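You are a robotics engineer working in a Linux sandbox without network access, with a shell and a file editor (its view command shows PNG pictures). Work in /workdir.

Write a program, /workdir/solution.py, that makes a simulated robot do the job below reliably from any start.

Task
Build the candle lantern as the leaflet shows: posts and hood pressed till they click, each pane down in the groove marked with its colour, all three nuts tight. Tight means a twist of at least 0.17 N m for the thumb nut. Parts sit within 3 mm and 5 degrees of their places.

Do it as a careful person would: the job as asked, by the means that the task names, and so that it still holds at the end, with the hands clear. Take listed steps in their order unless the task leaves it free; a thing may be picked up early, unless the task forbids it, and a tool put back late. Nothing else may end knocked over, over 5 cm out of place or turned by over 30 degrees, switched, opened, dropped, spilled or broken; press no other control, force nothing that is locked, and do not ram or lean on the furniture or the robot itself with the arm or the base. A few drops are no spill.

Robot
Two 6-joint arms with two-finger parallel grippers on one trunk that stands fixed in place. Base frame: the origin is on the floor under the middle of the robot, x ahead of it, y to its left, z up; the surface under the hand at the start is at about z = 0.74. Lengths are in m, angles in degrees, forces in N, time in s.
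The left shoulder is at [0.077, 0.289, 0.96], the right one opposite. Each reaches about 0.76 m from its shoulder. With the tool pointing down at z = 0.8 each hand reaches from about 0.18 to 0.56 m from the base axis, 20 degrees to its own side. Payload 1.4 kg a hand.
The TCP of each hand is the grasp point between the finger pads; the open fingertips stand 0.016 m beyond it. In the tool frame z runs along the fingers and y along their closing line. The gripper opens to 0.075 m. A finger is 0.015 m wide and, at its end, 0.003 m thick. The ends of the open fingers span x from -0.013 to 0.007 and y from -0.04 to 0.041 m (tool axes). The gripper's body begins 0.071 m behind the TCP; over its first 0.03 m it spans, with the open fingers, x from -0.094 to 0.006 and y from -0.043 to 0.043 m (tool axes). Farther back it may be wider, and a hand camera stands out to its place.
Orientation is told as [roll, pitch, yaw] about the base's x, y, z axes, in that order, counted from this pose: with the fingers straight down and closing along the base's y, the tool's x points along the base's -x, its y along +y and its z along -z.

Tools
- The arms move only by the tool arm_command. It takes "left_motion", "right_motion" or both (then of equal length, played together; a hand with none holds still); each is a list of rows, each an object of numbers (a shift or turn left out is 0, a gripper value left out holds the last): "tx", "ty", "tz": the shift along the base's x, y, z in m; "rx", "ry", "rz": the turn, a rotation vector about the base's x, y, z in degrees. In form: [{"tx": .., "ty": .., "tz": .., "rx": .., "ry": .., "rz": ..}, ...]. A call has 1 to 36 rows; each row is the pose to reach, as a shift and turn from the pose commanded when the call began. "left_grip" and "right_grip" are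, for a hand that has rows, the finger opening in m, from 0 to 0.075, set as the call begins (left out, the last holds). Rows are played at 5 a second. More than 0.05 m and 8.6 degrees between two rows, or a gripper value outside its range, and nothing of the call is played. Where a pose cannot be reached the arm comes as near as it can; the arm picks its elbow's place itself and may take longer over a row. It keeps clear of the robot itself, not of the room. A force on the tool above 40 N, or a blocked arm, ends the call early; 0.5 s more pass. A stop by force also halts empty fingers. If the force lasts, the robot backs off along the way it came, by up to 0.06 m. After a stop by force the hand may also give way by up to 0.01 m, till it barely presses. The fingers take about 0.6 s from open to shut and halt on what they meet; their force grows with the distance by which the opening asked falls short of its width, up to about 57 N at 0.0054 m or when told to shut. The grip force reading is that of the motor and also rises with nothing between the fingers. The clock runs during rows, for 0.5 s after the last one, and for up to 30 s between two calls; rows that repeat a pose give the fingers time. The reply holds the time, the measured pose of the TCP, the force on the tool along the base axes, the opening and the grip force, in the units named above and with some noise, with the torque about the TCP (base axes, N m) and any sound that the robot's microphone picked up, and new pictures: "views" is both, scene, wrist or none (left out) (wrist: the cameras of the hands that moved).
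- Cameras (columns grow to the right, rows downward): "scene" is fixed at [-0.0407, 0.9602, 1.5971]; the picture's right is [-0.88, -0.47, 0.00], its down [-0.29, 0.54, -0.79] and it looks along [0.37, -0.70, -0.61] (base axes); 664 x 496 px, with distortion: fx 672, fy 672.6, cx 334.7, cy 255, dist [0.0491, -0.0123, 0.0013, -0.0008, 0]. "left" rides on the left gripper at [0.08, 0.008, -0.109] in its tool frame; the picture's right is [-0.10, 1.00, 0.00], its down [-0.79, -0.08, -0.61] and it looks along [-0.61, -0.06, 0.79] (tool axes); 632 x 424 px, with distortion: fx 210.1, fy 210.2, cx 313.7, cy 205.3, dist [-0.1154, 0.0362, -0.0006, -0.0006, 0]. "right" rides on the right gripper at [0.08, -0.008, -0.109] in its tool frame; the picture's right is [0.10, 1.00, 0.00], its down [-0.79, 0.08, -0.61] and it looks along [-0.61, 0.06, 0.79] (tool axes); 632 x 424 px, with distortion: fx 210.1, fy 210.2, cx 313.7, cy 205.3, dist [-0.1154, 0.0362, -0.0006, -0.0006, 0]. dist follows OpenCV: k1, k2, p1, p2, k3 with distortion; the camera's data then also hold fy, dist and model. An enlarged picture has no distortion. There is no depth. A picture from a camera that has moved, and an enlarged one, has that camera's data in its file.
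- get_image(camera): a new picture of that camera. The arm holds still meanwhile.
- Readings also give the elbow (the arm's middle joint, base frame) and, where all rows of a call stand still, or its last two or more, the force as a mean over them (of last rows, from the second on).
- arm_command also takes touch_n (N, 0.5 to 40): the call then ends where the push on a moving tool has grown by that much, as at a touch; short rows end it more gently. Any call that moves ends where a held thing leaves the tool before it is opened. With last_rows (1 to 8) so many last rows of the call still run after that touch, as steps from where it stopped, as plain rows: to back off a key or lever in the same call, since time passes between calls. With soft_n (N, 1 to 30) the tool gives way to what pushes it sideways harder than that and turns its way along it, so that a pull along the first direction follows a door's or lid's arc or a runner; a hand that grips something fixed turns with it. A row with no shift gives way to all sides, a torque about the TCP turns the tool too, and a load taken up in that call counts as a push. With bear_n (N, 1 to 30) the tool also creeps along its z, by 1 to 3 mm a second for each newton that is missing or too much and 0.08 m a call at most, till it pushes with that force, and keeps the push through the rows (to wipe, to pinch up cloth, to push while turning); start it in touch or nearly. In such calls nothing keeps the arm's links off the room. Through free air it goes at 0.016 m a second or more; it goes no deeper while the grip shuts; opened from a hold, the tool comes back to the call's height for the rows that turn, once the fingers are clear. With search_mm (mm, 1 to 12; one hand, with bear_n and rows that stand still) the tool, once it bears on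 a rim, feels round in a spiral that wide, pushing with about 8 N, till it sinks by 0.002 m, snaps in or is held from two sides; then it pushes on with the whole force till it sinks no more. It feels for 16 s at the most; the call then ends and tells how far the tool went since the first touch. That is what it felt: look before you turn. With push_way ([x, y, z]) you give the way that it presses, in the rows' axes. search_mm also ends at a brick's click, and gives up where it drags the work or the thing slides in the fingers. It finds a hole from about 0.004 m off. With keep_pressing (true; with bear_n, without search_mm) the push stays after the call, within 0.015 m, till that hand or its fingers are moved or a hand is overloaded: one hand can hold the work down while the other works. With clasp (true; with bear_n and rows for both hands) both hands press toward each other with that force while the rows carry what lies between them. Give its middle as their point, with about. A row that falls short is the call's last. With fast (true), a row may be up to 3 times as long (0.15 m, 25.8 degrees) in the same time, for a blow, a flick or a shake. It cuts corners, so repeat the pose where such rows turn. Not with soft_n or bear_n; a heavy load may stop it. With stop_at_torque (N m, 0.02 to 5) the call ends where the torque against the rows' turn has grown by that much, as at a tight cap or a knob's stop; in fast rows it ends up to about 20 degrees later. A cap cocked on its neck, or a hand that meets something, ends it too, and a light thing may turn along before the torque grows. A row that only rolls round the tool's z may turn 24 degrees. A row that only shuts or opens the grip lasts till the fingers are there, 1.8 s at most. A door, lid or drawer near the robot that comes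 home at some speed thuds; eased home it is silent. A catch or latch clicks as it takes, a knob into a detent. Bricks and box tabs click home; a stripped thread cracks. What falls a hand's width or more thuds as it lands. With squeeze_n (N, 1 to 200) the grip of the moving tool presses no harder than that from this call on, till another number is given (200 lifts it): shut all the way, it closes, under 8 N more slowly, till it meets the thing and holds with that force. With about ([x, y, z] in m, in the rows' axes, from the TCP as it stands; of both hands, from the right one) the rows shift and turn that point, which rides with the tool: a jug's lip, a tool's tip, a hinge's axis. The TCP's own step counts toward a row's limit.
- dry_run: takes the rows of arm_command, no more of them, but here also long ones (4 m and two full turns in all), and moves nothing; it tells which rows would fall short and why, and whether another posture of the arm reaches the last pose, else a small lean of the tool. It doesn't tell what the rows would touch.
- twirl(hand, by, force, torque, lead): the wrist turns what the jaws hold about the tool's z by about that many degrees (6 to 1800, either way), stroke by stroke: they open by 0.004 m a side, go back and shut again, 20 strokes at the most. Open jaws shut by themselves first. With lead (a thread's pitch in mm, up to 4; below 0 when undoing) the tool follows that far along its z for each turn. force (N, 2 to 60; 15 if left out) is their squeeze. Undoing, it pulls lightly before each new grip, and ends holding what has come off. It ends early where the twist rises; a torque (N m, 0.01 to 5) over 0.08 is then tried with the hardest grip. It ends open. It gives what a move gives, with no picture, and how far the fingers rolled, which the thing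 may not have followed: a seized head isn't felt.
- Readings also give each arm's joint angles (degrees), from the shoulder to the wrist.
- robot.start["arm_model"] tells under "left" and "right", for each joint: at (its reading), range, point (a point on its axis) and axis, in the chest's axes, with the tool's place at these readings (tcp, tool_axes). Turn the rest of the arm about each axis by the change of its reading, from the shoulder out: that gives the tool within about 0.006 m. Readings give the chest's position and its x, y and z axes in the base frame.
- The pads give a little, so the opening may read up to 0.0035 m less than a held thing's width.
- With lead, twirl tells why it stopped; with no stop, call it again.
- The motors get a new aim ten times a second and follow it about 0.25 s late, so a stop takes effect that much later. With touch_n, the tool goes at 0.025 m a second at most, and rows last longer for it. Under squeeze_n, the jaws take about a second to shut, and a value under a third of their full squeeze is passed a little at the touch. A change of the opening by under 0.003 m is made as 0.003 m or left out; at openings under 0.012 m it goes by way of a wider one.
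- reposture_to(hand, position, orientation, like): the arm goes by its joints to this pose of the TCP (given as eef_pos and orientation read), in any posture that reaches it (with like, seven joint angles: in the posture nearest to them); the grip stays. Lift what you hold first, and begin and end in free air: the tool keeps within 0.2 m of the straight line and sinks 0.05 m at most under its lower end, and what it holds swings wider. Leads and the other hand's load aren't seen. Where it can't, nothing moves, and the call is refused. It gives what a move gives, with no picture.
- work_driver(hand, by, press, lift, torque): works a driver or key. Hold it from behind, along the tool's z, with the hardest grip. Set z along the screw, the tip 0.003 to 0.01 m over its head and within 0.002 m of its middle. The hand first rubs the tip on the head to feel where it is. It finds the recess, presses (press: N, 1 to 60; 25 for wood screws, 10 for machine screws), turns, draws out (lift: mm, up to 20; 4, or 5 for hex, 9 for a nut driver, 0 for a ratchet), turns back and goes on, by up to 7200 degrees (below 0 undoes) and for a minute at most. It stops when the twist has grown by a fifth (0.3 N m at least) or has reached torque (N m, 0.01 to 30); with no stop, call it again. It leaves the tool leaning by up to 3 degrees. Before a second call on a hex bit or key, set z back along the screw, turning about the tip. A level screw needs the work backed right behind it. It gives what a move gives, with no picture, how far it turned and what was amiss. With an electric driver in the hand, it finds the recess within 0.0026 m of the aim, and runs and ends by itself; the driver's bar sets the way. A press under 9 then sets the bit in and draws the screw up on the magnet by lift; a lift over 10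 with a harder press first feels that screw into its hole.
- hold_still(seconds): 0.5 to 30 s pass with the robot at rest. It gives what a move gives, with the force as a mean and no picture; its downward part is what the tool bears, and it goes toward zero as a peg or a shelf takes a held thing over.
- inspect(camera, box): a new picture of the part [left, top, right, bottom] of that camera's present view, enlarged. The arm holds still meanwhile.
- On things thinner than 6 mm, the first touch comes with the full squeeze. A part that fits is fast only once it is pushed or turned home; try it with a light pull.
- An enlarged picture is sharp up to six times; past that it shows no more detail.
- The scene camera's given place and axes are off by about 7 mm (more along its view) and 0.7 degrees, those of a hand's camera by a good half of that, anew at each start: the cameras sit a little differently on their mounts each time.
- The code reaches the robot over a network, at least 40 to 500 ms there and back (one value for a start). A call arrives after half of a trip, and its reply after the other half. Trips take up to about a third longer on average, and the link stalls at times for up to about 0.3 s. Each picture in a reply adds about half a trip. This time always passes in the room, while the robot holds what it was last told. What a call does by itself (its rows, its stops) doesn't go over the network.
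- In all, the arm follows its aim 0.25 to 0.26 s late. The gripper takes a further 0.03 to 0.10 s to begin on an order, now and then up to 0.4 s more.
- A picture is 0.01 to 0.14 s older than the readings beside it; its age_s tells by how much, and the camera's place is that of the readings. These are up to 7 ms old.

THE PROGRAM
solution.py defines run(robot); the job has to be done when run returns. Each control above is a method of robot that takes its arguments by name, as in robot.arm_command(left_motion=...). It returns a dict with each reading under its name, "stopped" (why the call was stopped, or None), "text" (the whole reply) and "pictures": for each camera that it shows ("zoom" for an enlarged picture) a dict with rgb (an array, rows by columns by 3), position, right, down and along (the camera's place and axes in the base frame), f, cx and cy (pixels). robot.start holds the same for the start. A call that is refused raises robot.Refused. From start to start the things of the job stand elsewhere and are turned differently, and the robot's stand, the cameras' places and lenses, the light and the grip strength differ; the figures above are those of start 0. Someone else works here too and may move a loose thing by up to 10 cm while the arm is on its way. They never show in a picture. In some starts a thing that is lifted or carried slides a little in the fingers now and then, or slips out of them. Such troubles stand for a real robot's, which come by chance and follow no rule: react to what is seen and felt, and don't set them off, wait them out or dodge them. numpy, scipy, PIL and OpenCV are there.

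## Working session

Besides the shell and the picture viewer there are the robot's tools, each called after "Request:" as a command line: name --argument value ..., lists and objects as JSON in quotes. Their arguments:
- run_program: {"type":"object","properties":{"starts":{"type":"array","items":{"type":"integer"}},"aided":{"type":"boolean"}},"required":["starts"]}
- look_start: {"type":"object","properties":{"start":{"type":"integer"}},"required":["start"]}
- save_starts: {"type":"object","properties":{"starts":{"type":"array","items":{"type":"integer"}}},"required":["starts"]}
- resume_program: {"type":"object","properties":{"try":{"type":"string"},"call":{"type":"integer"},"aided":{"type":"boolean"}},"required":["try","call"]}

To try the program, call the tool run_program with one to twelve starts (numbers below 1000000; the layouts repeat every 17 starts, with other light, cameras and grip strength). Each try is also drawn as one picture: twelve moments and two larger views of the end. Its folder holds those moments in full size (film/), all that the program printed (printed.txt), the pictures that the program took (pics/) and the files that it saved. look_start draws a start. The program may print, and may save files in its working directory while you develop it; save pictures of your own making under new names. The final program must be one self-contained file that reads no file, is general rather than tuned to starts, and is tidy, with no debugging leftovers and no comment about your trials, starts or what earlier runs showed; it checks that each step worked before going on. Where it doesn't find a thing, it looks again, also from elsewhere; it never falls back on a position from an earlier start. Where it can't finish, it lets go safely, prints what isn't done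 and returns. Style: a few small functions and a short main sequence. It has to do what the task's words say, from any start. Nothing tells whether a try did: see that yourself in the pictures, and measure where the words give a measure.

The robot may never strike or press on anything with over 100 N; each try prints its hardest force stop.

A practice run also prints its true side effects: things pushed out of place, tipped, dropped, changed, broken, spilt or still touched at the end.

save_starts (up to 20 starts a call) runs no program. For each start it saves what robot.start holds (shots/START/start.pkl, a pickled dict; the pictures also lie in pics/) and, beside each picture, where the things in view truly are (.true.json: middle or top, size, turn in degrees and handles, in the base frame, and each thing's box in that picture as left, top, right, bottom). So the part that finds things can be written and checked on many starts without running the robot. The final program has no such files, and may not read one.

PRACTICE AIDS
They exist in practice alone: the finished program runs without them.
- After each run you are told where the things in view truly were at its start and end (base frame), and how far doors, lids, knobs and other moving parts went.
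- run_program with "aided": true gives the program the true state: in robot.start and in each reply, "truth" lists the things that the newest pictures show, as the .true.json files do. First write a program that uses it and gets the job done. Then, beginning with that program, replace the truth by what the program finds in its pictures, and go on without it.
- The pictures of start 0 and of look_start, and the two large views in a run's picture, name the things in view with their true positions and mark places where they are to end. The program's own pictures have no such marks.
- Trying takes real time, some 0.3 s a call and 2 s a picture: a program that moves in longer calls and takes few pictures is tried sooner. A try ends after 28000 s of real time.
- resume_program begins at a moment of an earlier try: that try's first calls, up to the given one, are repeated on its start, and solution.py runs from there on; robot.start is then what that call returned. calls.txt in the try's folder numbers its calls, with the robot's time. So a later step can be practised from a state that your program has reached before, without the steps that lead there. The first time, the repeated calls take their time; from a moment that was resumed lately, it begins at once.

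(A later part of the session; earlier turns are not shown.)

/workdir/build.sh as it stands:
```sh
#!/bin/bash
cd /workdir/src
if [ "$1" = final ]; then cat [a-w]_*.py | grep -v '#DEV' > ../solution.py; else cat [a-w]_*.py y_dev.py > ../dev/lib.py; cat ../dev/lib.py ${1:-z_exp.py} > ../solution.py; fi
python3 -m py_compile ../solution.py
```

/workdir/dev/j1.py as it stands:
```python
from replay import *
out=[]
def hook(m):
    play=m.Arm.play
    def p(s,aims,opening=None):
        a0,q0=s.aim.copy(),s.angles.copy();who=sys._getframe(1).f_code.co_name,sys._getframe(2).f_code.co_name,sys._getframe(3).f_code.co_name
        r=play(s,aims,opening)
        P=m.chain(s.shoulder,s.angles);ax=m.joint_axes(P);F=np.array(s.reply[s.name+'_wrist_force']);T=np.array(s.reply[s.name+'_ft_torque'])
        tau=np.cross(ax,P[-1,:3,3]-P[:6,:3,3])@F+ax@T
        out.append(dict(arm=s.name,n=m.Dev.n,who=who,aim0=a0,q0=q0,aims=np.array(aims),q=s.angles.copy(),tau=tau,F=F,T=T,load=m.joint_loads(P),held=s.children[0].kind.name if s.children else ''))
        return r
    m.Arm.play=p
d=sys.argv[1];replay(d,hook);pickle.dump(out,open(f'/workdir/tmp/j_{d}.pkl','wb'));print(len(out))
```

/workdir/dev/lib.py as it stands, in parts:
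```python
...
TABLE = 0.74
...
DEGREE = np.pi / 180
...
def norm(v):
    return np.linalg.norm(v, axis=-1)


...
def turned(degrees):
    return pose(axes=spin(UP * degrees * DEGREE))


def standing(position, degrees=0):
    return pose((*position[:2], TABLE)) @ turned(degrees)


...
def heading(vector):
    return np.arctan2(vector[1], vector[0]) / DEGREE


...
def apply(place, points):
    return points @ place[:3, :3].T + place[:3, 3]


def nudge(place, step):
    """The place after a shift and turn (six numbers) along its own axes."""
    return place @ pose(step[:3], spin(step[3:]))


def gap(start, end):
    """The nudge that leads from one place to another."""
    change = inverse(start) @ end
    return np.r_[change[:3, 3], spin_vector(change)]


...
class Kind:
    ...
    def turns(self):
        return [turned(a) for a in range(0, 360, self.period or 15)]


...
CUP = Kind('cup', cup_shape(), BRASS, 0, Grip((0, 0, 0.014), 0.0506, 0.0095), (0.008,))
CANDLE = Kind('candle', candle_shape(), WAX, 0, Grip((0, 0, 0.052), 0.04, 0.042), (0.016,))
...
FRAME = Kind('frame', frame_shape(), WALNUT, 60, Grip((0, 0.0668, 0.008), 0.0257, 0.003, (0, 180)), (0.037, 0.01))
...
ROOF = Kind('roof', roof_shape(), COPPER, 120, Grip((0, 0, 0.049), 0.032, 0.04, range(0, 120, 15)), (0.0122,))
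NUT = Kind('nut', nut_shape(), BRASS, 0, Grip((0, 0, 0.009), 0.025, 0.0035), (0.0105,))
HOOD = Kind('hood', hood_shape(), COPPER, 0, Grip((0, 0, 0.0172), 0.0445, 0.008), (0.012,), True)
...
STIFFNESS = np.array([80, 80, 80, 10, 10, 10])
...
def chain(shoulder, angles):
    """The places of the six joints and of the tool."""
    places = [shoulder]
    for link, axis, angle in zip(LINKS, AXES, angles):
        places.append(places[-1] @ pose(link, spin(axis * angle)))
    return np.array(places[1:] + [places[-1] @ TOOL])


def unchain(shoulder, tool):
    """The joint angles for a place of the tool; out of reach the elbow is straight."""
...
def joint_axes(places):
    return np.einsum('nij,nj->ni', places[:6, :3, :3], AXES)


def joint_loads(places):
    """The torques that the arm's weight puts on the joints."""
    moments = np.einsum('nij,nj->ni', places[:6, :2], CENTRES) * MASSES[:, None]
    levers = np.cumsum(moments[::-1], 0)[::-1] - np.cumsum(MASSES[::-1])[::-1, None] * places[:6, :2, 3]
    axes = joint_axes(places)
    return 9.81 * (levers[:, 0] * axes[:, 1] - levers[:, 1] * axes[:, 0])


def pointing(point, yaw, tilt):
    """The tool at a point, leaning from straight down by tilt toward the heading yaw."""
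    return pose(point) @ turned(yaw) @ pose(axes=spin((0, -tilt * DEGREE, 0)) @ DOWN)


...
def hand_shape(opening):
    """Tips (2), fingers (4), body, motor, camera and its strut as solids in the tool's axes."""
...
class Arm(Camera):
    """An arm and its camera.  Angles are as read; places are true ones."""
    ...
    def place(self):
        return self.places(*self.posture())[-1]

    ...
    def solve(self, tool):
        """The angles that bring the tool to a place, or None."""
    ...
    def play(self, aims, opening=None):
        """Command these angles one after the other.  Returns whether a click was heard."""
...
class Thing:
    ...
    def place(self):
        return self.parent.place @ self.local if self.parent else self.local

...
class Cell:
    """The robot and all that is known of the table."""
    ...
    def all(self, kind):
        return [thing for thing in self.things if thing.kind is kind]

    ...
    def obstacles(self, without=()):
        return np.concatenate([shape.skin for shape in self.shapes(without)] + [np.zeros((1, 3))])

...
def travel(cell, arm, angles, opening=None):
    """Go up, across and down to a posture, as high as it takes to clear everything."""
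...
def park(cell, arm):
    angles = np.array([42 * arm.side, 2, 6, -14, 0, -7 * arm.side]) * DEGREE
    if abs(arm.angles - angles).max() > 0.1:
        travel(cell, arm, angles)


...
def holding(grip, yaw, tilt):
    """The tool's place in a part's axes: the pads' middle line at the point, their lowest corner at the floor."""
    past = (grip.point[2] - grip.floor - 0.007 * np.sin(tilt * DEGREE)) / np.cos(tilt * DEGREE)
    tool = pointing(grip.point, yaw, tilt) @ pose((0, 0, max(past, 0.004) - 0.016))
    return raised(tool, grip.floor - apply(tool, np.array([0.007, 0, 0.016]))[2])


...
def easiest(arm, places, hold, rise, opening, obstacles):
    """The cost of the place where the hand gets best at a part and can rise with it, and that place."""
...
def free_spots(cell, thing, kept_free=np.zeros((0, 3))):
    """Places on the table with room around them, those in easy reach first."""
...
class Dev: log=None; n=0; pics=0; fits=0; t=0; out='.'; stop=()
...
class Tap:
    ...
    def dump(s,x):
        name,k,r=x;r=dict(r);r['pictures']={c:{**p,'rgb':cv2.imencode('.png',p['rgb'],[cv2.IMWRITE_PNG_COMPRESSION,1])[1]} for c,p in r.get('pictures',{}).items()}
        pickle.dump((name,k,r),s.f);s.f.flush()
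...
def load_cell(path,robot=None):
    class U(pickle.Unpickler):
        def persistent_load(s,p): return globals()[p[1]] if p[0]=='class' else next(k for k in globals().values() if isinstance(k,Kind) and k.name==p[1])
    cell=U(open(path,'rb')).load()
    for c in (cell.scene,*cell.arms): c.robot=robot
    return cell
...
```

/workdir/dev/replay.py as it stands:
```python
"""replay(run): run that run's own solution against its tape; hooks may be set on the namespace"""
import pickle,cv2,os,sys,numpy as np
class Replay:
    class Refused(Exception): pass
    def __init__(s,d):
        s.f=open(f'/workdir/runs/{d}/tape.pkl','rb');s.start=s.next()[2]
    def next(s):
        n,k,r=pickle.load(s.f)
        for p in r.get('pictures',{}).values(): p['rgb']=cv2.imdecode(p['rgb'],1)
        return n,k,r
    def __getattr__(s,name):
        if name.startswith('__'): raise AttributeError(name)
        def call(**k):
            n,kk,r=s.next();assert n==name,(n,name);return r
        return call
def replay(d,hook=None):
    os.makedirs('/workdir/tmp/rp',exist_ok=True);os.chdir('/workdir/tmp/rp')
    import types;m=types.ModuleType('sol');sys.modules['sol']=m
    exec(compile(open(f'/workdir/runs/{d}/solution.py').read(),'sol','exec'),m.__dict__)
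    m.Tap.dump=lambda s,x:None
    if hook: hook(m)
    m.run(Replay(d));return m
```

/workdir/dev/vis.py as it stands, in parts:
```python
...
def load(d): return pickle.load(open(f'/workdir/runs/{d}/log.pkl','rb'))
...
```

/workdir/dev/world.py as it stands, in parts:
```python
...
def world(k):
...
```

```bash
cd /workdir/dev; python3 j1.py 013_start5 2>&1 | tail -1; cat > j3.py <<'E'
import pickle,numpy as np,sys
from lib import *
np.set_printoptions(precision=2,suppress=True,linewidth=200)
D=np.pi/180
for d in sys.argv[1:]:
  R=[r for r in pickle.load(open(f'/workdir/tmp/j_{d}.pkl','rb')) if r['who'][0]=='glide' and 'push_home' not in r['who']]
  for arm in('left','right'):
    S=[r for r in R if r['arm']==arm and r['who'][1]=='travel']
    L=np.array([r['aims'][-1]-r['q'] for r in S])/D
    sg=[]
    for r in S:
        lead=np.zeros(6);last=r['aim0']
        for a in r['aims']: lead=np.clip(lead+(a-last)/(1*D),-1,1);last=a
        sg.append(lead)
    sg=np.array(sg);ld=np.array([r['load'] for r in S]);res=[]
    for j in range(6):
        X=np.c_[np.ones(len(S)),sg[:,j],sg[:,j]*abs(ld[:,j]),ld[:,j]];c=np.linalg.lstsq(X.T@X+.01*np.eye(4),X.T@L[:,j],rcond=None)[0];res.append(L[:,j]-X@c);print(j+1,c,end=' ')
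    res=np.array(res).T;print('\n',arm,len(S),'sd',res.std(0));print(np.corrcoef(res.T))
    C=np.array([gap(chain(np.eye(4),r['q'])[-1],chain(np.eye(4),r['q']+e*D)[-1]) for r,e in zip(S,res)]);print('cart mm',C[:,:3].std(0)*1e3,'deg',C[:,3:].std(0)/D)
E
python3 j3.py 013_start9 013_start5
```

```text
80
1 [0.04 0.18 0.   0.  ] 2 [-0.35 -0.01  0.08  0.05] 3 [ 0.57 -1.16  0.33 -0.15] 4 [ 0.18 -0.    1.18  0.16] 5 [-0.03  0.34  0.79  0.22] 6 [ 0.04  0.37  0.   -0.  ] 
 left 40 sd [0.22 0.36 0.6  0.39 0.26 0.2 ]
[[ 1.   -0.07 -0.08  0.4  -0.47 -0.67]
 [-0.07  1.   -0.78  0.42  0.36  0.04]
 [-0.08 -0.78  1.   -0.72 -0.33  0.07]
 [ 0.4   0.42 -0.72  1.   -0.01 -0.34]
 [-0.47  0.36 -0.33 -0.01  1.    0.5 ]
 [-0.67  0.04  0.07 -0.34  0.5   1.  ]]
cart mm [1.81 1.33 1.35] deg [0.25 0.27 0.18]
1 [-0.01  0.17  0.    0.  ] 2 [ 0.06  0.03  0.09 -0.03] 3 [-0.31  1.33 -0.17  0.05] 4 [-0.19  0.36  0.34  0.39] 5 [-0.02  0.27  1.54  0.35] 6 [-0.02  0.25  0.    0.  ] 
 right 40 sd [0.24 0.38 0.64 0.43 0.17 0.21]
[[ 1.    0.21 -0.13  0.11 -0.28 -0.71]
 [ 0.21  1.   -0.72  0.54  0.02 -0.01]
 [-0.13 -0.72  1.   -0.81  0.1   0.15]
 [ 0.11  0.54 -0.81  1.   -0.13 -0.14]
 [-0.28  0.02  0.1  -0.13  1.    0.38]
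 [-0.71 -0.01  0.15 -0.14  0.38  1.  ]]
cart mm [2.08 1.53 1.83] deg [0.2  0.31 0.17]
1 [0.03 0.24 0.   0.  ] 2 [-0.39 -0.02  0.08  0.03] 3 [-2.33  2.28 -0.31  0.43] 4 [-0.07  0.4  -0.12 -0.19] 5 [0.01 0.28 2.16 0.68] 6 [-0.03  0.31 -0.   -0.  ] 
 left 23 sd [0.14 0.32 0.56 0.42 0.14 0.19]
[[ 1.   -0.14  0.05 -0.17 -0.14 -0.63]
 [-0.14  1.   -0.76  0.6   0.32  0.29]
 [ 0.05 -0.76  1.   -0.83 -0.14 -0.17]
 [-0.17  0.6  -0.83  1.    0.08  0.39]
 [-0.14  0.32 -0.14  0.08  1.    0.23]
 [-0.63  0.29 -0.17  0.39  0.23  1.  ]]
cart mm [1.38 1.1  1.52] deg [0.23 0.21 0.17]
1 [-0.08  0.22  0.    0.  ] 2 [ 0.52  0.63  0.02 -0.06] 3 [ 1.38 -2.15  0.53 -0.29] 4 [0.03 0.03 0.61 0.21] 5 [0.03 0.18 1.33 0.13] 6 [ 0.13  0.4  -0.    0.  ] 
 right 30 sd [0.16 0.34 0.4  0.33 0.23 0.26]
[[ 1.   -0.09 -0.06 -0.15 -0.11 -0.59]
 [-0.09  1.   -0.68  0.48 -0.22  0.16]
 [-0.06 -0.68  1.   -0.61  0.2  -0.12]
 [-0.15  0.48 -0.61  1.    0.08  0.1 ]
 [-0.11 -0.22  0.2   0.08  1.    0.04]
 [-0.59  0.16 -0.12  0.1   0.04  1.  ]]
cart mm [1.41 1.39 1.85] deg [0.29 0.28 0.23]
```

```bash
cd /workdir; cat > src/z_lag.py <<'E'
def run(robot):
    robot=Tap(robot);cell=Cell(robot);park(cell,cell.arms[1]);arm=cell.arms[0];out=[]
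    q0=arm.solve(pointing((.42,.2,.97),-15,25));travel(cell,arm,q0)
    v=np.array([1,1,-1.3,1.2,1,1])*DEGREE
    def step(tag,aims):
        arm.play(aims);out.append((tag,Dev.t,arm.aim.copy(),arm.angles.copy()))
    for tag,size,rows,rest in (('a',.5,1,0),('b',.5,4,2),('c',.2,2,1)):
        for s in (1,-1):
            for k in range(16):
                aims=list(np.linspace(arm.aim,arm.aim+s*size*v,rows+1)[1:]);step(tag+str(s),aims+aims[-1:]*rest)
    for k in range(8): step('hold',[arm.aim]*8)
    q=arm.aim.copy()
    for tag,rows in (('fast',2),('slow',10)):
      for k in range(7):
        step(tag,list(np.linspace(q,q-4*v,3)[1:])+list(np.linspace(q-4*v,q,rows+1)[1:])+[q])
    pickle.dump(out,open('lag.pkl','wb'))
E
./build.sh z_lag.py
```

```text
(no output)
```

Request:
run_program --starts '[9]'

```text
start 9: the program ran to its end; ended at 178 s after 122 calls; force stops 0; side effects: none; picture: runs/014_start9/film.png
truly, at the start (base frame, m): lantern base middle [0.52, 0.077, 0.815], turned -2.0 degrees; column sleeve middle [0.484, -0.202, 0.804], turned -92.0 degrees; column sleeve middle [0.483, -0.238, 0.804], turned -92.0 degrees; column sleeve middle [0.481, -0.274, 0.804], turned -92.0 degrees; candle cup middle [0.664, -0.384, 0.749], turned -43.0 degrees; lantern candle middle [0.63, 0.435, 0.775], turned -89.0 degrees; slotted frame middle [0.643, 0.292, 0.746], turned -179.0 degrees; orange pane middle [0.446, 0.426, 0.808], turned 8.0 degrees; teal pane middle [0.451, 0.391, 0.808], turned 8.0 degrees; orange pane middle [0.465, 0.284, 0.808], turned 8.0 degrees; teal pane middle [0.456, 0.355, 0.808], turned 8.0 degrees; orange pane middle [0.46, 0.319, 0.808], turned 8.0 degrees; teal pane middle [0.47, 0.248, 0.808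], turned 8.0 degrees; copper roof middle [0.669, -0.17, 0.773], turned -168.0 degrees; corner post middle [0.489, -0.094, 0.804], turned -92.0 degrees; thumb nut middle [0.375, -0.051, 0.747], turned 41.0 degrees
truly, at the end (base frame, m): lantern base middle [0.52, 0.077, 0.815], turned -2.0 degrees; column sleeve middle [0.484, -0.202, 0.804], turned -92.0 degrees; column sleeve middle [0.483, -0.238, 0.804], turned -92.0 degrees; column sleeve middle [0.481, -0.274, 0.804], turned -92.0 degrees; candle cup middle [0.664, -0.384, 0.749], turned -43.0 degrees; lantern candle middle [0.63, 0.435, 0.775], turned -89.0 degrees; slotted frame middle [0.643, 0.292, 0.746], turned -179.0 degrees; orange pane middle [0.446, 0.426, 0.808], turned 8.0 degrees; teal pane middle [0.451, 0.391, 0.808], turned 8.0 degrees; orange pane middle [0.465, 0.284, 0.808], turned 8.0 degrees; teal pane middle [0.456, 0.355, 0.808], turned 8.0 degrees; orange pane middle [0.46, 0.319, 0.808], turned 8.0 degrees; teal pane middle [0.47, 0.248, 0.808], turned 8.0 degrees; copper roof middle [0.669, -0.17, 0.773], turned -168.0 degrees; corner post middle [0.489, -0.094, 0.804], turned -92.0 degrees; thumb nut middle [0.375, -0.051, 0.747], turned 41.0 degrees
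```

```bash
cd /workdir/dev; cat > j4.py <<'E'
from lib import *
np.set_printoptions(precision=2,suppress=True,linewidth=200)
o=pickle.load(open('/workdir/runs/014_start9/lag.pkl','rb'))
for tag,t,a,q in o:
    A,Q=chain(np.eye(4),a)[-1],chain(np.eye(4),q)[-1]
    print(f'{tag:5s}{t:4.0f}',' '.join('%5.2f'%x for x in (a-q)/DEGREE),'|',' '.join('%5.1f'%x for x in (A-Q)[:3,3]*1e3),'| %5.2f'%((a-q)[1:4].sum()/DEGREE))
E
python3 j4.py
```

```text
a1      8  0.16 -0.37  0.07 -0.15  0.40 -0.03 |   0.8   2.1   2.1 | -0.45
a1      8  0.25  0.10 -0.45  0.14  0.32  0.30 |   1.9   1.9   1.7 | -0.21
a1      9  0.02  0.25 -0.26  0.24  0.50  0.55 |   0.5   1.1  -0.4 |  0.23
a1     10  0.14  0.33 -0.33  0.25  0.41  0.39 |   0.9   1.7  -0.5 |  0.26
a1     11  0.15  0.46 -0.61  0.43  0.40  0.60 |   1.3   1.4   0.0 |  0.28
a1     11  0.01  0.87 -1.03  0.76  0.57  0.59 |   1.7   0.9  -0.6 |  0.60
a1     12  0.18  0.45 -0.28  0.21  0.29  0.37 |   0.8   1.6  -1.5 |  0.39
a1     13  0.19  0.63 -0.73  0.47  0.11  0.38 |   1.6   1.0  -0.5 |  0.37
a1     14  0.14  0.95 -1.07  0.82  0.52  0.65 |   1.7   1.6  -1.0 |  0.70
a1     15  0.29  0.64 -0.78  0.39  0.20  0.43 |   2.2   1.8  -0.2 |  0.25
a1     15  0.24  0.81 -1.01  0.85  0.43  0.51 |   1.3   2.3  -0.5 |  0.65
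a1     16  0.34  0.71 -0.64  0.50  0.18  0.24 |   1.1   2.4  -1.5 |  0.58
a1     17  0.41  0.57 -0.79  0.68  0.23  0.46 |   1.0   2.9   0.0 |  0.46
a1     18  0.47  0.43 -0.59  0.64  0.20  0.23 |   0.3   3.5  -0.1 |  0.48
a1     19  0.42  0.58 -0.70  0.47  0.28  0.46 |   1.4   3.1  -0.4 |  0.36
a1     19  0.29  0.67 -0.83  0.77  0.57  0.32 |   0.7   3.3  -0.4 |  0.62
a-1    20 -0.01  0.13  0.02  0.04  0.17 -0.18 |  -0.2   0.6  -0.9 |  0.18
a-1    21 -0.13 -0.31  0.62 -0.54 -0.26 -0.47 |  -0.6  -1.2  -0.8 | -0.24
a-1    22 -0.09 -0.92  0.92 -0.92 -0.47 -0.55 |  -0.5  -1.5   1.6 | -0.92
a-1    22 -0.18 -0.74  0.56 -0.77 -0.34 -0.56 |   0.4  -1.9   2.3 | -0.95
a-1    23 -0.33 -0.77  0.79 -0.88 -0.13 -0.32 |  -0.2  -2.3   1.4 | -0.86
a-1    24 -0.13 -0.68  0.30 -0.51 -0.50 -0.63 |   0.4  -1.9   3.0 | -0.89
a-1    25 -0.28 -0.68  0.48 -0.65 -0.54 -0.59 |  -0.0  -3.1   2.2 | -0.85
a-1    26 -0.22 -0.42  0.03 -0.31 -0.38 -0.29 |   0.7  -2.5   2.7 | -0.70
a-1    26 -0.25 -0.65  0.32 -0.46 -0.38 -0.47 |  -0.0  -2.4   2.8 | -0.80
a-1    27 -0.28 -0.69  0.48 -0.67 -0.25 -0.37 |   0.1  -2.4   2.3 | -0.88
a-1    28 -0.36 -0.84  0.56 -0.58 -0.08 -0.14 |  -0.7  -2.4   2.8 | -0.86
a-1    29 -0.35 -0.57  0.23 -0.44 -0.18 -0.37 |   0.2  -2.6   2.8 | -0.79
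a-1    30 -0.22 -0.52  0.22 -0.42 -0.51 -0.43 |   0.1  -2.7   2.4 | -0.72
a-1    30 -0.06 -0.64  0.26 -0.46 -0.44 -0.52 |   0.3  -1.4   3.0 | -0.84
a-1    31 -0.15 -0.59  0.08 -0.16 -0.41 -0.48 |  -0.3  -1.8   3.4 | -0.67
a-1    32 -0.22 -0.68  0.27 -0.18 -0.33 -0.37 |  -1.1  -1.9   3.0 | -0.60
b1     34  0.06 -0.29 -0.30  0.24  0.04  0.05 |   0.4   0.4   3.2 | -0.35
b1     36  0.13  0.25 -0.86  0.71  0.56  0.40 |   1.4   1.9   2.4 |  0.10
b1     37  0.17  0.37 -0.52  0.28  0.48  0.50 |   1.7   1.8   0.2 |  0.13
b1     39  0.15  0.59 -0.65  0.52  0.54  0.47 |   1.3   2.0  -0.6 |  0.46
b1     41  0.43  0.39 -0.50  0.47  0.18  0.35 |   0.9   2.9  -0.2 |  0.36
b1     43  0.27  0.85 -1.05  0.99  0.39  0.45 |   1.1   2.4  -0.6 |  0.79
b1     44  0.08  0.66 -0.70  0.55  0.50  0.64 |   1.2   1.3  -0.8 |  0.51
b1     46  0.20  0.83 -1.06  0.72  0.38  0.57 |   2.1   1.6  -0.2 |  0.50
b1     48  0.29  0.76 -1.02  0.93  0.29  0.33 |   1.1   2.3  -0.2 |  0.67
b1     50  0.37  0.50 -0.51  0.57  0.28  0.46 |   0.4   2.9  -0.9 |  0.56
b1     52  0.13  0.66 -1.01  0.81  0.33  0.70 |   1.3   1.1   0.5 |  0.45
b1     53  0.09  0.73 -0.87  0.67  0.52  0.57 |   1.3   1.4  -0.5 |  0.53
b1     55  0.33  0.46 -0.76  0.76  0.29  0.35 |   0.5   2.7   0.5 |  0.45
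b1     57  0.41  0.53 -0.88  0.64  0.15  0.27 |   1.5   2.7   0.8 |  0.28
b1     59  0.32  0.68 -0.90  0.99  0.40  0.39 |   0.1   3.0  -0.3 |  0.77
b1     61  0.36  0.74 -1.09  1.04  0.33  0.26 |   0.7   3.1   0.3 |  0.68
b-1    62 -0.00  0.25 -0.37  0.27 -0.03 -0.19 |   0.4  -0.0   0.1 |  0.15
b-1    64 -0.07 -0.27  0.28 -0.28 -0.54 -0.44 |  -0.3  -1.7   0.4 | -0.27
b-1    66 -0.22 -0.73  0.62 -0.80 -0.46 -0.51 |   0.2  -2.5   1.9 | -0.91
b-1    68 -0.33 -0.86  0.48 -0.54 -0.26 -0.32 |  -0.3  -2.7   3.3 | -0.92
b-1    70 -0.24 -1.15  0.97 -0.81 -0.28 -0.51 |  -1.3  -1.8   2.8 | -0.99
b-1    71 -0.34 -0.70  0.34 -0.47 -0.19 -0.33 |  -0.0  -2.6   3.0 | -0.84
b-1    73 -0.31 -0.47  0.17 -0.34 -0.41 -0.46 |   0.1  -3.0   2.2 | -0.63
b-1    75 -0.08 -0.69  0.37 -0.51 -0.56 -0.51 |   0.1  -1.8   2.7 | -0.83
b-1    77 -0.19 -0.62  0.14 -0.40 -0.16 -0.44 |   0.7  -1.5   3.5 | -0.88
b-1    78 -0.15 -0.50  0.17 -0.26 -0.49 -0.39 |  -0.2  -2.1   2.4 | -0.59
b-1    80 -0.17 -0.52  0.43 -0.49 -0.30 -0.40 |  -0.3  -1.7   1.4 | -0.58
b-1    82 -0.25 -0.30 -0.10 -0.29 -0.25 -0.27 |   1.1  -2.4   2.7 | -0.69
b-1    84 -0.03 -0.22  0.03 -0.42 -0.45 -0.51 |   1.3  -1.5   1.6 | -0.62
b-1    86 -0.27 -0.46  0.39 -0.57 -0.40 -0.41 |  -0.1  -2.7   1.3 | -0.63
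b-1    87 -0.34 -0.54  0.34 -0.46 -0.17 -0.40 |  -0.3  -2.4   2.0 | -0.66
b-1    89 -0.10 -0.45  0.02 -0.17 -0.38 -0.48 |   0.1  -1.5   2.9 | -0.60
c1     90 -0.09 -0.23 -0.24  0.05 -0.10 -0.11 |   0.6  -0.9   2.7 | -0.42
c1     91  0.04 -0.10 -0.12 -0.02  0.13  0.15 |   0.7   0.4   1.3 | -0.24
c1     93  0.19  0.10 -0.38  0.22  0.26  0.22 |   1.2   1.6   1.2 | -0.06
c1     94  0.22  0.28 -0.59  0.43  0.37  0.21 |   1.4   2.1   1.1 |  0.12
c1     95  0.36  0.30 -0.50  0.30  0.41  0.28 |   1.8   3.0   0.6 |  0.09
c1     96  0.26  0.30 -0.47  0.33  0.37  0.39 |   1.3   2.2   0.3 |  0.17
c1     97  0.47  0.29 -0.43  0.28  0.20  0.22 |   1.6   3.2   0.3 |  0.13
c1     98  0.38  0.38 -0.50  0.33  0.39  0.41 |   1.6   3.0   0.0 |  0.21
c1    100  0.53  0.41 -0.33  0.20  0.25  0.29 |   1.6   3.7  -1.0 |  0.28
c1    101  0.43  0.52 -0.51  0.43  0.27  0.31 |   1.3   3.2  -0.9 |  0.45
c1    102  0.29  0.71 -0.80  0.71  0.34  0.46 |   1.2   2.3  -0.8 |  0.62
c1    103  0.30  0.74 -0.96  0.81  0.37  0.28 |   1.5   2.6  -0.2 |  0.59
c1    104  0.35  0.81 -1.08  1.02  0.41  0.34 |   1.3   3.1  -0.2 |  0.76
c1    106  0.38  0.36 -0.42  0.37  0.10  0.23 |   0.9   2.5  -0.3 |  0.30
c1    107  0.33  0.50 -0.73  0.71  0.18  0.38 |   0.8   2.3   0.1 |  0.48
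c1    108  0.38  0.68 -0.93  0.89  0.22  0.44 |   1.0   2.7  -0.1 |  0.64
c-1   109  0.24  0.46 -0.64  0.63 -0.04  0.10 |   0.5   1.3  -0.1 |  0.46
c-1   110  0.09  0.31 -0.41  0.19 -0.07  0.03 |   1.1   0.1   0.1 |  0.09
c-1   111  0.02  0.12 -0.16 -0.05 -0.28 -0.19 |   0.8  -0.7   0.2 | -0.09
c-1   113 -0.14 -0.04 -0.07  0.04 -0.37 -0.33 |  -0.3  -1.7   0.5 | -0.06
c-1   114 -0.02 -0.25  0.07 -0.06 -0.54 -0.46 |  -0.4  -1.3   1.2 | -0.24
c-1   115 -0.11 -0.43  0.21 -0.29 -0.55 -0.49 |  -0.2  -1.9   1.8 | -0.51
c-1   116 -0.18 -0.66  0.53 -0.65 -0.62 -0.63 |  -0.3  -2.5   1.8 | -0.78
c-1   117 -0.31 -0.54  0.23 -0.42 -0.30 -0.52 |   0.0  -2.6   2.5 | -0.73
c-1   118 -0.15 -0.47  0.03 -0.16 -0.27 -0.41 |   0.1  -1.5   2.9 | -0.59
c-1   120 -0.25 -0.66  0.34 -0.44 -0.33 -0.52 |  -0.3  -2.2   2.7 | -0.76
c-1   121 -0.15 -0.46  0.14 -0.11 -0.36 -0.53 |  -0.6  -1.5   2.2 | -0.44
c-1   122 -0.09 -0.67  0.39 -0.33 -0.40 -0.59 |  -0.8  -1.1   2.4 | -0.61
c-1   123 -0.15 -0.81  0.60 -0.58 -0.58 -0.75 |  -0.9  -1.9   2.3 | -0.79
c-1   124 -0.12 -0.62  0.32 -0.44 -0.32 -0.60 |  -0.0  -1.3   2.6 | -0.75
c-1   126 -0.09 -0.52  0.25 -0.27 -0.52 -0.56 |  -0.5  -1.5   2.1 | -0.53
c-1   127 -0.19 -0.79  0.63 -0.54 -0.53 -0.58 |  -1.3  -2.1   2.1 | -0.70
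hold  129 -0.17 -0.80  0.63 -0.54 -0.53 -0.59 |  -1.3  -2.0   2.1 | -0.70
hold  131 -0.15 -0.78  0.61 -0.54 -0.54 -0.61 |  -1.2  -1.9   2.1 | -0.70
hold  133 -0.16 -0.78  0.61 -0.53 -0.50 -0.51 |  -1.2  -1.9   2.1 | -0.70
hold  136 -0.14 -0.77  0.60 -0.53 -0.50 -0.53 |  -1.1  -1.8   2.1 | -0.70
hold  138 -0.14 -0.77  0.60 -0.53 -0.50 -0.53 |  -1.1  -1.8   2.1 | -0.70
hold  140 -0.12 -0.75  0.58 -0.53 -0.51 -0.55 |  -1.0  -1.7   2.1 | -0.70
hold  142 -0.12 -0.75  0.58 -0.53 -0.51 -0.55 |  -1.0  -1.7   2.1 | -0.70
hold  144 -0.10 -0.74  0.56 -0.53 -0.52 -0.57 |  -0.9  -1.6   2.1 | -0.70
fast  146  0.24  0.81 -1.10  1.00  0.63  0.56 |   1.6   2.6  -0.0 |  0.71
fast  147  0.16  0.72 -1.07  1.06  0.52  0.55 |   1.0   1.9   0.3 |  0.71
fast  149  0.18  0.24 -0.54  0.80  0.41  0.53 |  -0.4   2.1   0.6 |  0.51
fast  150 -0.05  0.26 -0.61  0.85  0.51  0.91 |  -0.7   0.6   0.8 |  0.51
fast  152  0.26  0.04  0.13  0.24  0.26  0.64 |  -1.0   2.3  -1.2 |  0.41
fast  154  0.16  0.91 -0.91  0.51  0.36  0.63 |   2.4   1.0  -1.1 |  0.51
fast  155  0.17  0.64 -0.75  0.82  0.32  0.36 |   0.5   1.7  -0.7 |  0.71
slow  158  0.32  0.56 -0.67  0.52  0.39  0.49 |   1.6   2.5  -0.3 |  0.41
slow  162  0.35  0.69 -0.91  0.63  0.22  0.55 |   2.1   2.0   0.1 |  0.41
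slow  165  0.20  0.64 -0.57  0.43  0.29  0.69 |   1.2   1.3  -1.3 |  0.51
slow  168  0.01  0.59 -0.65  0.47  0.49  0.69 |   1.2   0.6  -0.5 |  0.41
slow  171  0.52  0.46 -0.51  0.35  0.06  0.23 |   1.7   3.0  -0.4 |  0.31
slow  174  0.16  0.18 -0.34  0.37  0.43  0.37 |   0.5   1.9   0.4 |  0.21
slow  178  0.21  0.44 -0.79  0.86  0.39  0.68 |   0.5   1.9   0.7 |  0.51
```

```bash
cd /workdir/dev; cat > j1.py <<'E'
from replay import *
out=[]
def hook(m):
    glide=m.Arm.glide
    def g(s,path,opening=None,learn=.4):
        q0=s.angles.copy();who=[sys._getframe(k).f_code.co_name for k in(1,2,3)]
        glide(s,path,opening,learn)
        out.append(dict(arm=s.name,n=m.Dev.n,who=who,q0=q0,path=np.array(path),aim=s.aim.copy(),q=s.angles.copy(),learn=learn,held=s.children[0].kind.name if s.children else ''))
    m.Arm.glide=g
d=sys.argv[1];replay(d,hook);pickle.dump(out,open(f'/workdir/tmp/j_{d}.pkl','wb'));print(len(out))
E
(python3 j1.py 013_start9 & (python3 j1.py 013_start5;python3 j1.py 013_start12); wait) 2>&1 | grep -v '^ \|^$' | tail -5
cat > j5.py <<'E'
from lib import *
np.set_printoptions(precision=2,suppress=True,linewidth=200)
for d in sys.argv[1:]:
  R=[r for r in pickle.load(open(f'/workdir/tmp/j_{d}.pkl','rb')) if r['learn']>0]
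  for arm in('left','right'):
    S=[r for r in R if r['arm']==arm];names=sorted({r['held'] for r in S}-{''})
    sz=np.r_[[.3*DEGREE]*6,[.05]*6,[.3*DEGREE]*6,[.1]*6,[3]*len(names)];H=np.diag(sz**-2.);b=np.zeros(len(sz));rows=[]
    for r in S:
        run=np.zeros(6);last=r['q0']
        for a in [*r['path'][:-1],r['q']]: run=np.clip(run+(a-last)/(.5*DEGREE),-1,1);last=a
        P=chain(np.eye(4),r['q']);ax=joint_axes(P);J=np.c_[np.cross(ax,P[-1,:3,3]-P[:6,:3,3]),ax].T;ld=joint_loads(P)/STIFFNESS;s=np.sign(run)
        X=np.c_[np.eye(6),np.diag(ld),np.diag(s),np.diag(s*abs(ld)),np.outer(J[2]/STIFFNESS,[r['held']==n for n in names])]
        Ji=np.linalg.inv(J);C=Ji@np.diag([.0007]*3+[.17*DEGREE]*3)**2@Ji.T+np.diag((.1*DEGREE+(abs(run)<1)*1.5*DEGREE)**2)
        W=np.linalg.inv(C);H+=X.T@W@X;b+=X.T@W@(r['aim']-r['q']);rows.append((X,W,r,J,run))
    t=np.linalg.solve(H,b)
    print(d,arm,len(S));print(' bias',t[:6]/DEGREE,'g%',t[6:12]*100,'\n f0',t[12:18]/DEGREE,'k%',t[18:24]*100,dict(zip(names,t[24:].round(2).tolist())))
    for big in (0,1):
        e=[(r['aim']-r['q']-X@t,W,J,run) for X,W,r,J,run in rows if (r['who'][0]=='travel')==big]
        if e: print('  big' if big else '  small',len(e),'chi2 %.1f'%np.mean([x@W@x for x,W,_,_ in e]),'mm',np.sqrt(np.mean([(J@(x*(abs(run)==1)))[:3]**2 for x,_,J,run in e],0))*1e3)
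E
python3 j5.py 013_start9 013_start5 013_start12
```

```text
sol.Trouble: stopped in row 9 (right hand): the arm was blocked; the commanded pose is now the measured one
169
Traceback (most recent call last):
sol.Trouble: not found: candle
51
013_start9 left 65
 bias [ 0.03  0.01 -0.1   0.13 -0.1   0.06] g% [ 0.    0.39 -4.1  -2.58  0.85 -0.  ] 
 f0 [ 0.05 -0.06  0.28  0.15  0.09  0.19] k% [ 0.   11.04  2.34  3.93  1.4   0.  ] {'base': 7.55, 'candle': 0.68, 'cup': 0.71}
  small 25 chi2 7.2 mm [1.33 1.36 1.04]
  big 40 chi2 5.0 mm [2.11 1.2  3.5 ]
013_start9 right 88
 bias [ 0.02  0.09 -0.04 -0.08 -0.02  0.01] g% [ 0.   -2.66 -1.27  2.71 -1.3   0.  ] 
 f0 [-0.    0.16  0.22  0.29  0.17  0.13] k% [0.   9.14 5.51 1.89 9.62 0.  ] {'cup': 0.86, 'nut': 0.38, 'post': 0.87, 'sleeve': 0.46}
  small 48 chi2 2.6 mm [1.33 0.56 1.51]
  big 40 chi2 4.1 mm [1.66 0.96 3.08]
013_start5 left 29
 bias [-0.01 -0.25 -0.   -0.05  0.01 -0.05] g% [ 0.    5.7  -1.6  -5.36 -1.86  0.  ] 
 f0 [0.13 0.41 0.37 0.24 0.22 0.18] k% [ 0.    0.93 -0.85  1.52  8.1   0.  ] {'nut': 0.51}
  small 6 chi2 2.1 mm [0.87 0.44 0.87]
  big 23 chi2 3.9 mm [1.46 1.32 3.01]
013_start5 right 42
 bias [-0.05  0.14 -0.   -0.03 -0.06  0.2 ] g% [ 0.   -2.8  -4.33 -2.68 -2.46 -0.  ] 
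 f0 [0.09 0.   0.22 0.09 0.07 0.12] k% [ 0.   10.19  4.59  4.16 10.88  0.  ] {'base': 10.55, 'nut': 0.57}
  small 12 chi2 13.5 mm [2.05 0.91 2.04]
  big 30 chi2 7.4 mm [1.23 1.25 2.88]
013_start12 left 26
 bias [ 0.09  0.07  0.24  0.38 -0.06 -0.33] g% [ 0.   -1.46 -5.69  3.77  0.78  0.  ] 
 f0 [ 0.15 -0.15  0.43 -0.03  0.24  0.23] k% [  0.     8.99  -8.62 -17.32   5.61   0.  ] {}
  big 26 chi2 92.3 mm [6.75 1.62 2.78]
013_start12 right 25
 bias [-0.13 -0.11  0.03 -0.15 -0.03  0.08] g% [ 0.   -1.05  1.24 -2.01  0.82  0.  ] 
 f0 [ 0.12 -0.11  0.11  0.08  0.19  0.13] k% [ 0.    6.69  0.06 -0.25  8.29 -0.  ] {}
  big 25 chi2 4.7 mm [1.24 0.96 2.08]
```

```bash
cd /workdir/dev; cat > d2.py <<'E'
from lib import *
Dev.out='/workdir/tmp'
cell=load_cell('/workdir/runs/013_start5/crash.cell');cup=cell.all(CUP)[0];arm=cell.arms[1];print(cup.place[:3,3],arm.errors[:6]/DEGREE)
ob=cell.obstacles()
for tilt in range(40,66,3):
    hold=holding(CUP.grip,0,tilt);c,p=easiest(arm,cup.place@CUP.turns(),hold,.035,.07,ob)
    tool=cup.place@turned(-15)@turned(-heading(cup.place[:3,0]))@hold
    low=[(apply(tool,b.corners)[:,2].min()-TABLE).round(4) for b in hand_shape(.07).solids]
    print(tilt,c,unchain(nudge(arm.shoulder,arm.errors[30:36]),tool)/DEGREE,np.array(low),[easiest(arm,s@CUP.turns(),hold,.02,.063,cell.obstacles([cup]))[0] for s in itertools.islice(free_spots(cell,cup),3)])
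print([s[:2,3] for s in itertools.islice(free_spots(cell,cup),3)])
E
python3 d2.py; cd ..; grep -v glide runs/013_start12/log.txt | grep -n 'candle\|TEXT' | cut -c1-150; grep glide runs/013_start12/log.txt | awk '{ if ($0 ~ /left/) print }' | tail -14 | cut -c1-160
```

```text
[ 0.7834 -0.4213  0.74  ] [ 0.1447  0.135  -0.0342 -2.6948 -1.2123  1.4149]
40 inf [ -8.8804  89.0947 -76.2392 -51.8084  -4.1275  -4.549 ] [0.0095 0.0095 0.0309 0.0309 0.0601 0.0601 0.0755 0.1118 0.0466 0.062 ] [np.float64(0.007071090450716943), np.float64(4.113765878359461e-05), np.float64(0.007646114571344646)]
43 inf [ -8.8012  89.7446 -76.2392 -55.453   -4.4127  -4.3861] [0.0095 0.0095 0.03   0.03   0.0578 0.0578 0.0724 0.1082 0.0393 0.0543] [np.float64(0.008625038698252655), np.float64(6.841126548939213e-05), np.float64(0.009208536283524731)]
46 inf [ -8.7224  90.4833 -76.2392 -59.1882  -4.6917  -4.2053] [0.0095 0.0095 0.029  0.029  0.0553 0.0553 0.0692 0.1043 0.0319 0.0465] [np.float64(0.010361294353222802), np.float64(0.00010310436513944627), np.float64(0.010922784839859041)]
49 inf [ -8.6444  91.3124 -76.2392 -63.0157  -4.9631  -4.0065] [0.0095 0.0095 0.0279 0.0279 0.0528 0.0528 0.0658 0.1002 0.0244 0.0385] [np.float64(0.012278640518256634), np.float64(0.00014527037127681243), np.float64(0.012780904390226592)]
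52 inf [ -8.5675  92.2325 -76.2392 -66.9363  -5.2255  -3.7898] [0.0095 0.0095 0.0267 0.0267 0.0501 0.0501 0.0623 0.0958 0.0169 0.0305] [np.float64(0.02598821782391696), np.float64(0.011811556431459482), np.float64(0.026387453027460747)]
55 inf [ -8.4922  93.2434 -76.2392 -70.9498  -5.4774  -3.5554] [0.0095 0.0095 0.0256 0.0256 0.0474 0.0474 0.0586 0.0912 0.0082 0.0225] [np.float64(0.9896988376188032), np.float64(0.9733213898499562), np.float64(0.9899446254728693)]
58 inf [ -8.4188  94.3435 -76.2392 -75.0548  -5.7174  -3.3037] [ 0.0095  0.0095  0.0243  0.0243  0.0445  0.0445  0.0548  0.0863 -0.0005  0.0144] [inf, inf, inf]
61 inf [ -8.3477  95.5301 -76.2392 -79.2486  -5.944   -3.0352] [ 0.0095  0.0095  0.0231  0.0231  0.0415  0.0415  0.0508  0.0813 -0.0093  0.0062] [inf, inf, inf]
64 inf [ -8.2792  88.3026 -58.8476 -92.4222  -6.1555  -2.7504] [ 0.0095  0.0095  0.0218  0.0218  0.0384  0.0384  0.0467  0.076  -0.018  -0.0019] [inf, inf, inf]
[array([ 0.4 , -0.44]), array([ 0.4 , -0.38]), array([ 0.46, -0.46])]
113:[c94 180s cpu33]   fit#66 candidates candle scene+scene+scene+left+right+left+right q=0.26 at [0.3046 0.2459 0.7383] d [ -3.4 -10.1  -1.7] [ 0.  -
114:[c94 180s cpu33]   fit#67 candidates candle scene+scene+scene+left+right+left+right q=0.13 at [0.3058 0.232  0.7396] d [ 1.8 -4.  -0.4] [0.  0.2 4
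115:[c94 180s cpu33]   fit#68 candidates candle scene+scene+scene+left+right+left+right q=0.24 at [0.3041 0.2654 0.7383] d [ -3.9 -10.6  -1.7] [ 0.  -
116:[c94 180s cpu33]   fit#69 candidates candle scene+scene+scene+left+right+left+right q=0.28 at [0.7665 0.1687 0.7396] d [-5.5  4.7 -0.4] [-0.1 -0. 
117:[c94 180s cpu33]   fit#70 candidates candle scene+scene+scene+left+right+left+right q=0.19 at [0.3199 0.2842 0.739 ] d [ 11.9 -11.8  -1. ] [ 0.1  
122:[c100 202s cpu36]   fit#71 candidates candle scene+scene+scene+left+right+left+right+left+right q=0.24 at [0.3051 0.2387 0.7373] d [ -2.9 -13.3  -
123:[c100 202s cpu36]   fit#72 candidates candle scene+scene+scene+left+right+left+right+left+right q=0.23 at [0.3052 0.2287 0.7407] d [1.2 0.7 0.7] [
124:[c100 202s cpu36]   fit#73 candidates candle scene+scene+scene+left+right+left+right+left+right q=0.25 at [0.3045 0.2531 0.7368] d [ -3.5 -18.9  -
125:[c100 202s cpu36]   fit#74 candidates candle scene+scene+scene+left+right+left+right+left+right q=0.31 at [0.7661 0.1674 0.739 ] d [-5.9 -0.6 -1. 
126:[c100 202s cpu36]   fit#75 candidates candle scene+scene+scene+left+right+left+right+left+right q=0.22 at [0.3039 0.2751 0.7373] d [ -8.1 -16.9  -
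131:[c106 222s cpu39]   fit#76 candidates candle scene+scene+scene+left+right+left+right+left+right+left+right q=0.24 at [0.3051 0.2387 0.7373] d [ -2
132:[c106 222s cpu39]   fit#77 candidates candle scene+scene+scene+left+right+left+right+left+right+left+right q=0.23 at [0.3052 0.2287 0.7407] d [1.2
133:[c106 222s cpu39]   fit#78 candidates candle scene+scene+scene+left+right+left+right+left+right+left+right q=0.33 at [0.7653 0.1665 0.7393] d [-6.
134:[c106 222s cpu39]   fit#79 candidates candle scene+scene+scene+left+right+left+right+left+right+left+right q=0.25 at [0.3045 0.2531 0.7368] d [ -3
135:[c106 222s cpu39]   fit#80 candidates candle scene+scene+scene+left+right+left+right+left+right+left+right q=0.22 at [0.3039 0.2751 0.7373] d [ -8
145:<run_path>.Trouble: not found: candle
[c36 71s cpu19]     glide left miss [ 0.07 -0.12 -0.84 -0.52  0.25 -0.2 ] lead [-1. -1.  1.  1.  1.  1.] mm [-3.9  3.5 -5.8]
[c38 73s cpu19]     glide left miss [ 0.26 -0.55  0.57  0.08 -0.28 -0.42] lead [-1. -1.  1. -1.  1. -1.] mm [ 0.9 -3.7 -0.5]
[c40 76s cpu20]     glide left miss [ 0.1  -0.39  1.3  -0.25 -0.11  0.05] lead [ 1.  1. -1.  1. -1. -1.] mm [ 2.5 -2.5  4.1]
[c42 81s cpu20]     glide left miss [-0.13 -0.29  0.82 -0.59  0.07  0.39] lead [ 1. -1.  1.  1. -1. -1.] mm [0.3 1.1 2.1]
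[c72 141s cpu25]     glide left miss [ 0.32 -0.29 -0.74  0.6  -0.   -0.29] lead [-1.  1.  1. -1. -1.  1.] mm [-2.3 -1.9 -5.2]
[c74 146s cpu25]     glide left miss [ 0.06  0.19  2.26 -0.86 -0.36  0.08] lead [ 1. -1. -1.  1.  1. -1.] mm [3.  3.3 9.4]
[c78 157s cpu26]     glide left miss [-0.34 -0.05  0.29  0.08  0.56  0.13] lead [-1.  1. -1. -1. -1.  1.] mm [1.5 0.9 1.2]
[c80 161s cpu26]     glide left miss [ 0.32  0.71 -0.22  0.   -0.33 -0.16] lead [ 1. -1.  1.  1.  1. -1.] mm [-0.3 -1.6  1.7]
[c87 172s cpu27]     glide left miss [-0.06 -0.07  0.01  0.09  0.16 -0.34] lead [-1.  1. -1.  1. -1.  1.] mm [ 0.4  0.3 -0. ]
[c91 178s cpu27]     glide left miss [-0.13  0.    0.06 -0.15  0.34 -0.14] lead [ 1.  -1.   1.  -1.  -1.   0.8] mm [-0.3 -0.7 -0.3]
[c96 194s cpu34]     glide left miss [ 0.35  0.91 -1.91  1.21 -0.14 -0.81] lead [-1.  1. -1.  1.  1.  1.] mm [-3.1 -2.  -1.8]
[c98 198s cpu34]     glide left miss [ 0.2  -0.22 -0.29  0.77 -0.13  0.06] lead [ 1. -1.  1. -1.  1. -1.] mm [ 2.5  1.  -2.7]
[c102 213s cpu36]     glide left miss [ 0.04 -0.26  0.62 -0.54  0.07  0.26] lead [-1.  1. -1. -1. -1.  1.] mm [-0.1 -0.3  1.3]
[c104 218s cpu37]     glide left miss [-0.1   0.51 -0.35 -0.19 -0.14  0.26] lead [ 1. -1.  1.  1.  1. -1.] mm [-2.2 -1.2  0.6]
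```

```bash
cd /workdir/dev; cat > d3.py <<'E'
from world import *
for k in range(17):
    c=world(k);o=f'{k:2d} '
    for kind in (CUP,CANDLE,ROOF,FRAME,NUT):
        for t in c.all(kind): o+=f' {kind.name} {t.place[0,3]:.2f},{t.place[1,3]:5.2f} r={min(norm((t.place-a.shoulder)[:2,3]) for a in c.arms):.3f}'
    print(o)
a=c.arms[0]
for kind in (CUP,CANDLE,ROOF,HOOD,NUT):
  o=kind.name
  for tilt in (34,42,50,54,57,63,70):
    h=holding(kind.grip,0,tilt);r=[x for x in np.arange(.4,.9,.001) if a.solve(standing((.06+x,.3))@h) is not None]
    o+=f' | {tilt}: {max(r):.3f} low {min((apply(h,b.corners)[:,2].min()) for b in hand_shape(.07).solids[6:]):.3f}'
  print(o)
print(json.dumps(pickle.load(open('/workdir/shots/0/start.pkl','rb'))['arm_model']['left'])[:1500])
E
python3 d3.py
```

```text
 0  cup 0.46,-0.34 r=0.405 candle 0.41, 0.43 r=0.368 roof 0.63,-0.22 r=0.577 frame 0.58, 0.29 r=0.517 nut 0.37, 0.01 r=0.427
 1  cup 0.42,-0.41 r=0.377 candle 0.55, 0.51 r=0.535 roof 0.63,-0.23 r=0.570 frame 0.60, 0.28 r=0.542 nut 0.35,-0.04 r=0.387
 2  cup 0.72,-0.32 r=0.663 candle 0.39, 0.28 r=0.333 roof 0.65,-0.15 r=0.612 frame 0.69, 0.28 r=0.632 nut 0.42, 0.09 r=0.423
 3  cup 0.53,-0.39 r=0.480 candle 0.65, 0.52 r=0.624 roof 0.63,-0.15 r=0.585 frame 0.67, 0.33 r=0.613 nut 0.54, 0.30 r=0.482
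 4  cup 0.67,-0.37 r=0.616 candle 0.78, 0.40 r=0.722 roof 0.66,-0.20 r=0.605 frame 0.61, 0.29 r=0.553 nut 0.40,-0.04 r=0.425
 5  cup 0.77,-0.42 r=0.723 candle 0.69, 0.42 r=0.637 roof 0.61,-0.23 r=0.554 frame 0.65, 0.24 r=0.595 nut 0.41,-0.02 r=0.447
 6  cup 0.52,-0.38 r=0.466 candle 0.52, 0.48 r=0.498 roof 0.69,-0.13 r=0.651 frame 0.68, 0.30 r=0.623 nut 0.72, 0.15 r=0.676
 7  cup 0.43,-0.09 r=0.422 candle 0.51, 0.46 r=0.478 roof 0.64,-0.25 r=0.580 frame 0.66, 0.25 r=0.606 nut 0.71, 0.10 r=0.685
 8  cup 0.40,-0.39 r=0.354 candle 0.67, 0.55 r=0.660 roof 0.62,-0.22 r=0.571 frame 0.65, 0.31 r=0.594 nut 0.42, 0.09 r=0.421
 9  cup 0.66,-0.38 r=0.610 candle 0.63, 0.43 r=0.586 roof 0.67,-0.17 r=0.623 frame 0.64, 0.29 r=0.583 nut 0.38,-0.05 r=0.402
10  cup 0.74,-0.30 r=0.678 candle 0.56, 0.51 r=0.545 roof 0.66,-0.13 r=0.620 frame 0.62, 0.34 r=0.561 nut 0.46, 0.08 r=0.452
11  cup 0.62,-0.45 r=0.576 candle 0.63, 0.45 r=0.589 roof 0.56,-0.20 r=0.508 frame 0.63, 0.28 r=0.573 nut 0.35, 0.08 r=0.360
12  cup 0.52,-0.46 r=0.486 candle 0.59, 0.45 r=0.555 roof 0.55,-0.20 r=0.497 frame 0.62, 0.32 r=0.561 nut 0.60, 0.20 r=0.547
13  cup 0.62,-0.30 r=0.559 candle 0.64, 0.51 r=0.620 roof 0.67,-0.15 r=0.633 frame 0.66, 0.30 r=0.604 nut 0.39,-0.08 r=0.398
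14  cup 0.68,-0.38 r=0.629 candle 0.74, 0.47 r=0.700 roof 0.68,-0.17 r=0.628 frame 0.66, 0.27 r=0.599 nut 0.37, 0.22 r=0.319
15  cup 0.64,-0.35 r=0.583 candle 0.65, 0.50 r=0.623 roof 0.66,-0.17 r=0.611 frame 0.66, 0.32 r=0.603 nut 0.40, 0.30 r=0.335
16  cup 0.59,-0.35 r=0.530 candle 0.69, 0.44 r=0.645 roof 0.54,-0.16 r=0.498 frame 0.65, 0.29 r=0.593 nut 0.66,-0.01 r=0.667
cup | 34: 0.635 low 0.061 | 42: 0.668 low 0.042 | 50: 0.697 low 0.022 | 54: 0.710 low 0.011 | 57: 0.719 low 0.002 | 63: 0.734 low -0.015 | 70: 0.748 low -0.035
candle | 34: 0.631 low 0.093 | 42: 0.664 low 0.074 | 50: 0.694 low 0.054 | 54: 0.707 low 0.044 | 57: 0.716 low 0.035 | 63: 0.733 low 0.017 | 70: 0.746 low -0.003
roof | 34: 0.632 low 0.091 | 42: 0.665 low 0.072 | 50: 0.695 low 0.052 | 54: 0.709 low 0.042 | 57: 0.718 low 0.033 | 63: 0.734 low 0.015 | 70: 0.749 low -0.005
hood | 34: 0.634 low 0.059 | 42: 0.666 low 0.040 | 50: 0.695 low 0.020 | 54: 0.708 low 0.010 | 57: 0.717 low 0.001 | 63: 0.732 low -0.017 | 70: 0.745 low -0.037
nut | 34: 0.636 low 0.055 | 42: 0.668 low 0.036 | 50: 0.697 low 0.016 | 54: 0.709 low 0.005 | 57: 0.718 low -0.004 | 63: 0.734 low -0.021 | 70: 0.747 low -0.041
{"at": [32.75, 18.39, 0.0, 87.19, 73.97, 89.62, 32.57], "range": [[-148.0, 173.0], [-88.0, 118.0], [0.0, 0.0], [2.0, 175.0], [-88.0, 88.0], [2.0, 178.0], [-118.0, 118.0]], "point": [[0.06, 0.3, -0.0409], [0.0768, 0.2892, 0.0], [0.0768, 0.2892, 0.0], [0.1468, 0.2441, 0.2505], [0.3589, 0.1077, 0.2425], [0.3926, 0.086, 0.1688], [0.3595, 0.1071, 0.1332]], "axis": [[0.0, 0.0, -1.0], [0.541, 0.841, 0.0], [0.0, 0.0, 0.0], [0.541, 0.841, 0.0], [0.541, 0.841, 0.0], [0.841, -0.541, 0.0079], [-0.003, 0.0099, 0.9999]], "slides": [false, false, false, false, false, false, false], "tcp": [0.3159, 0.1059, 0.0021], "tool_axes": [[-1.0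, 0.0032, -0.003], [0.0032, 0.9999, -0.0099], [0.003, -0.0099, -0.9999]]}
```

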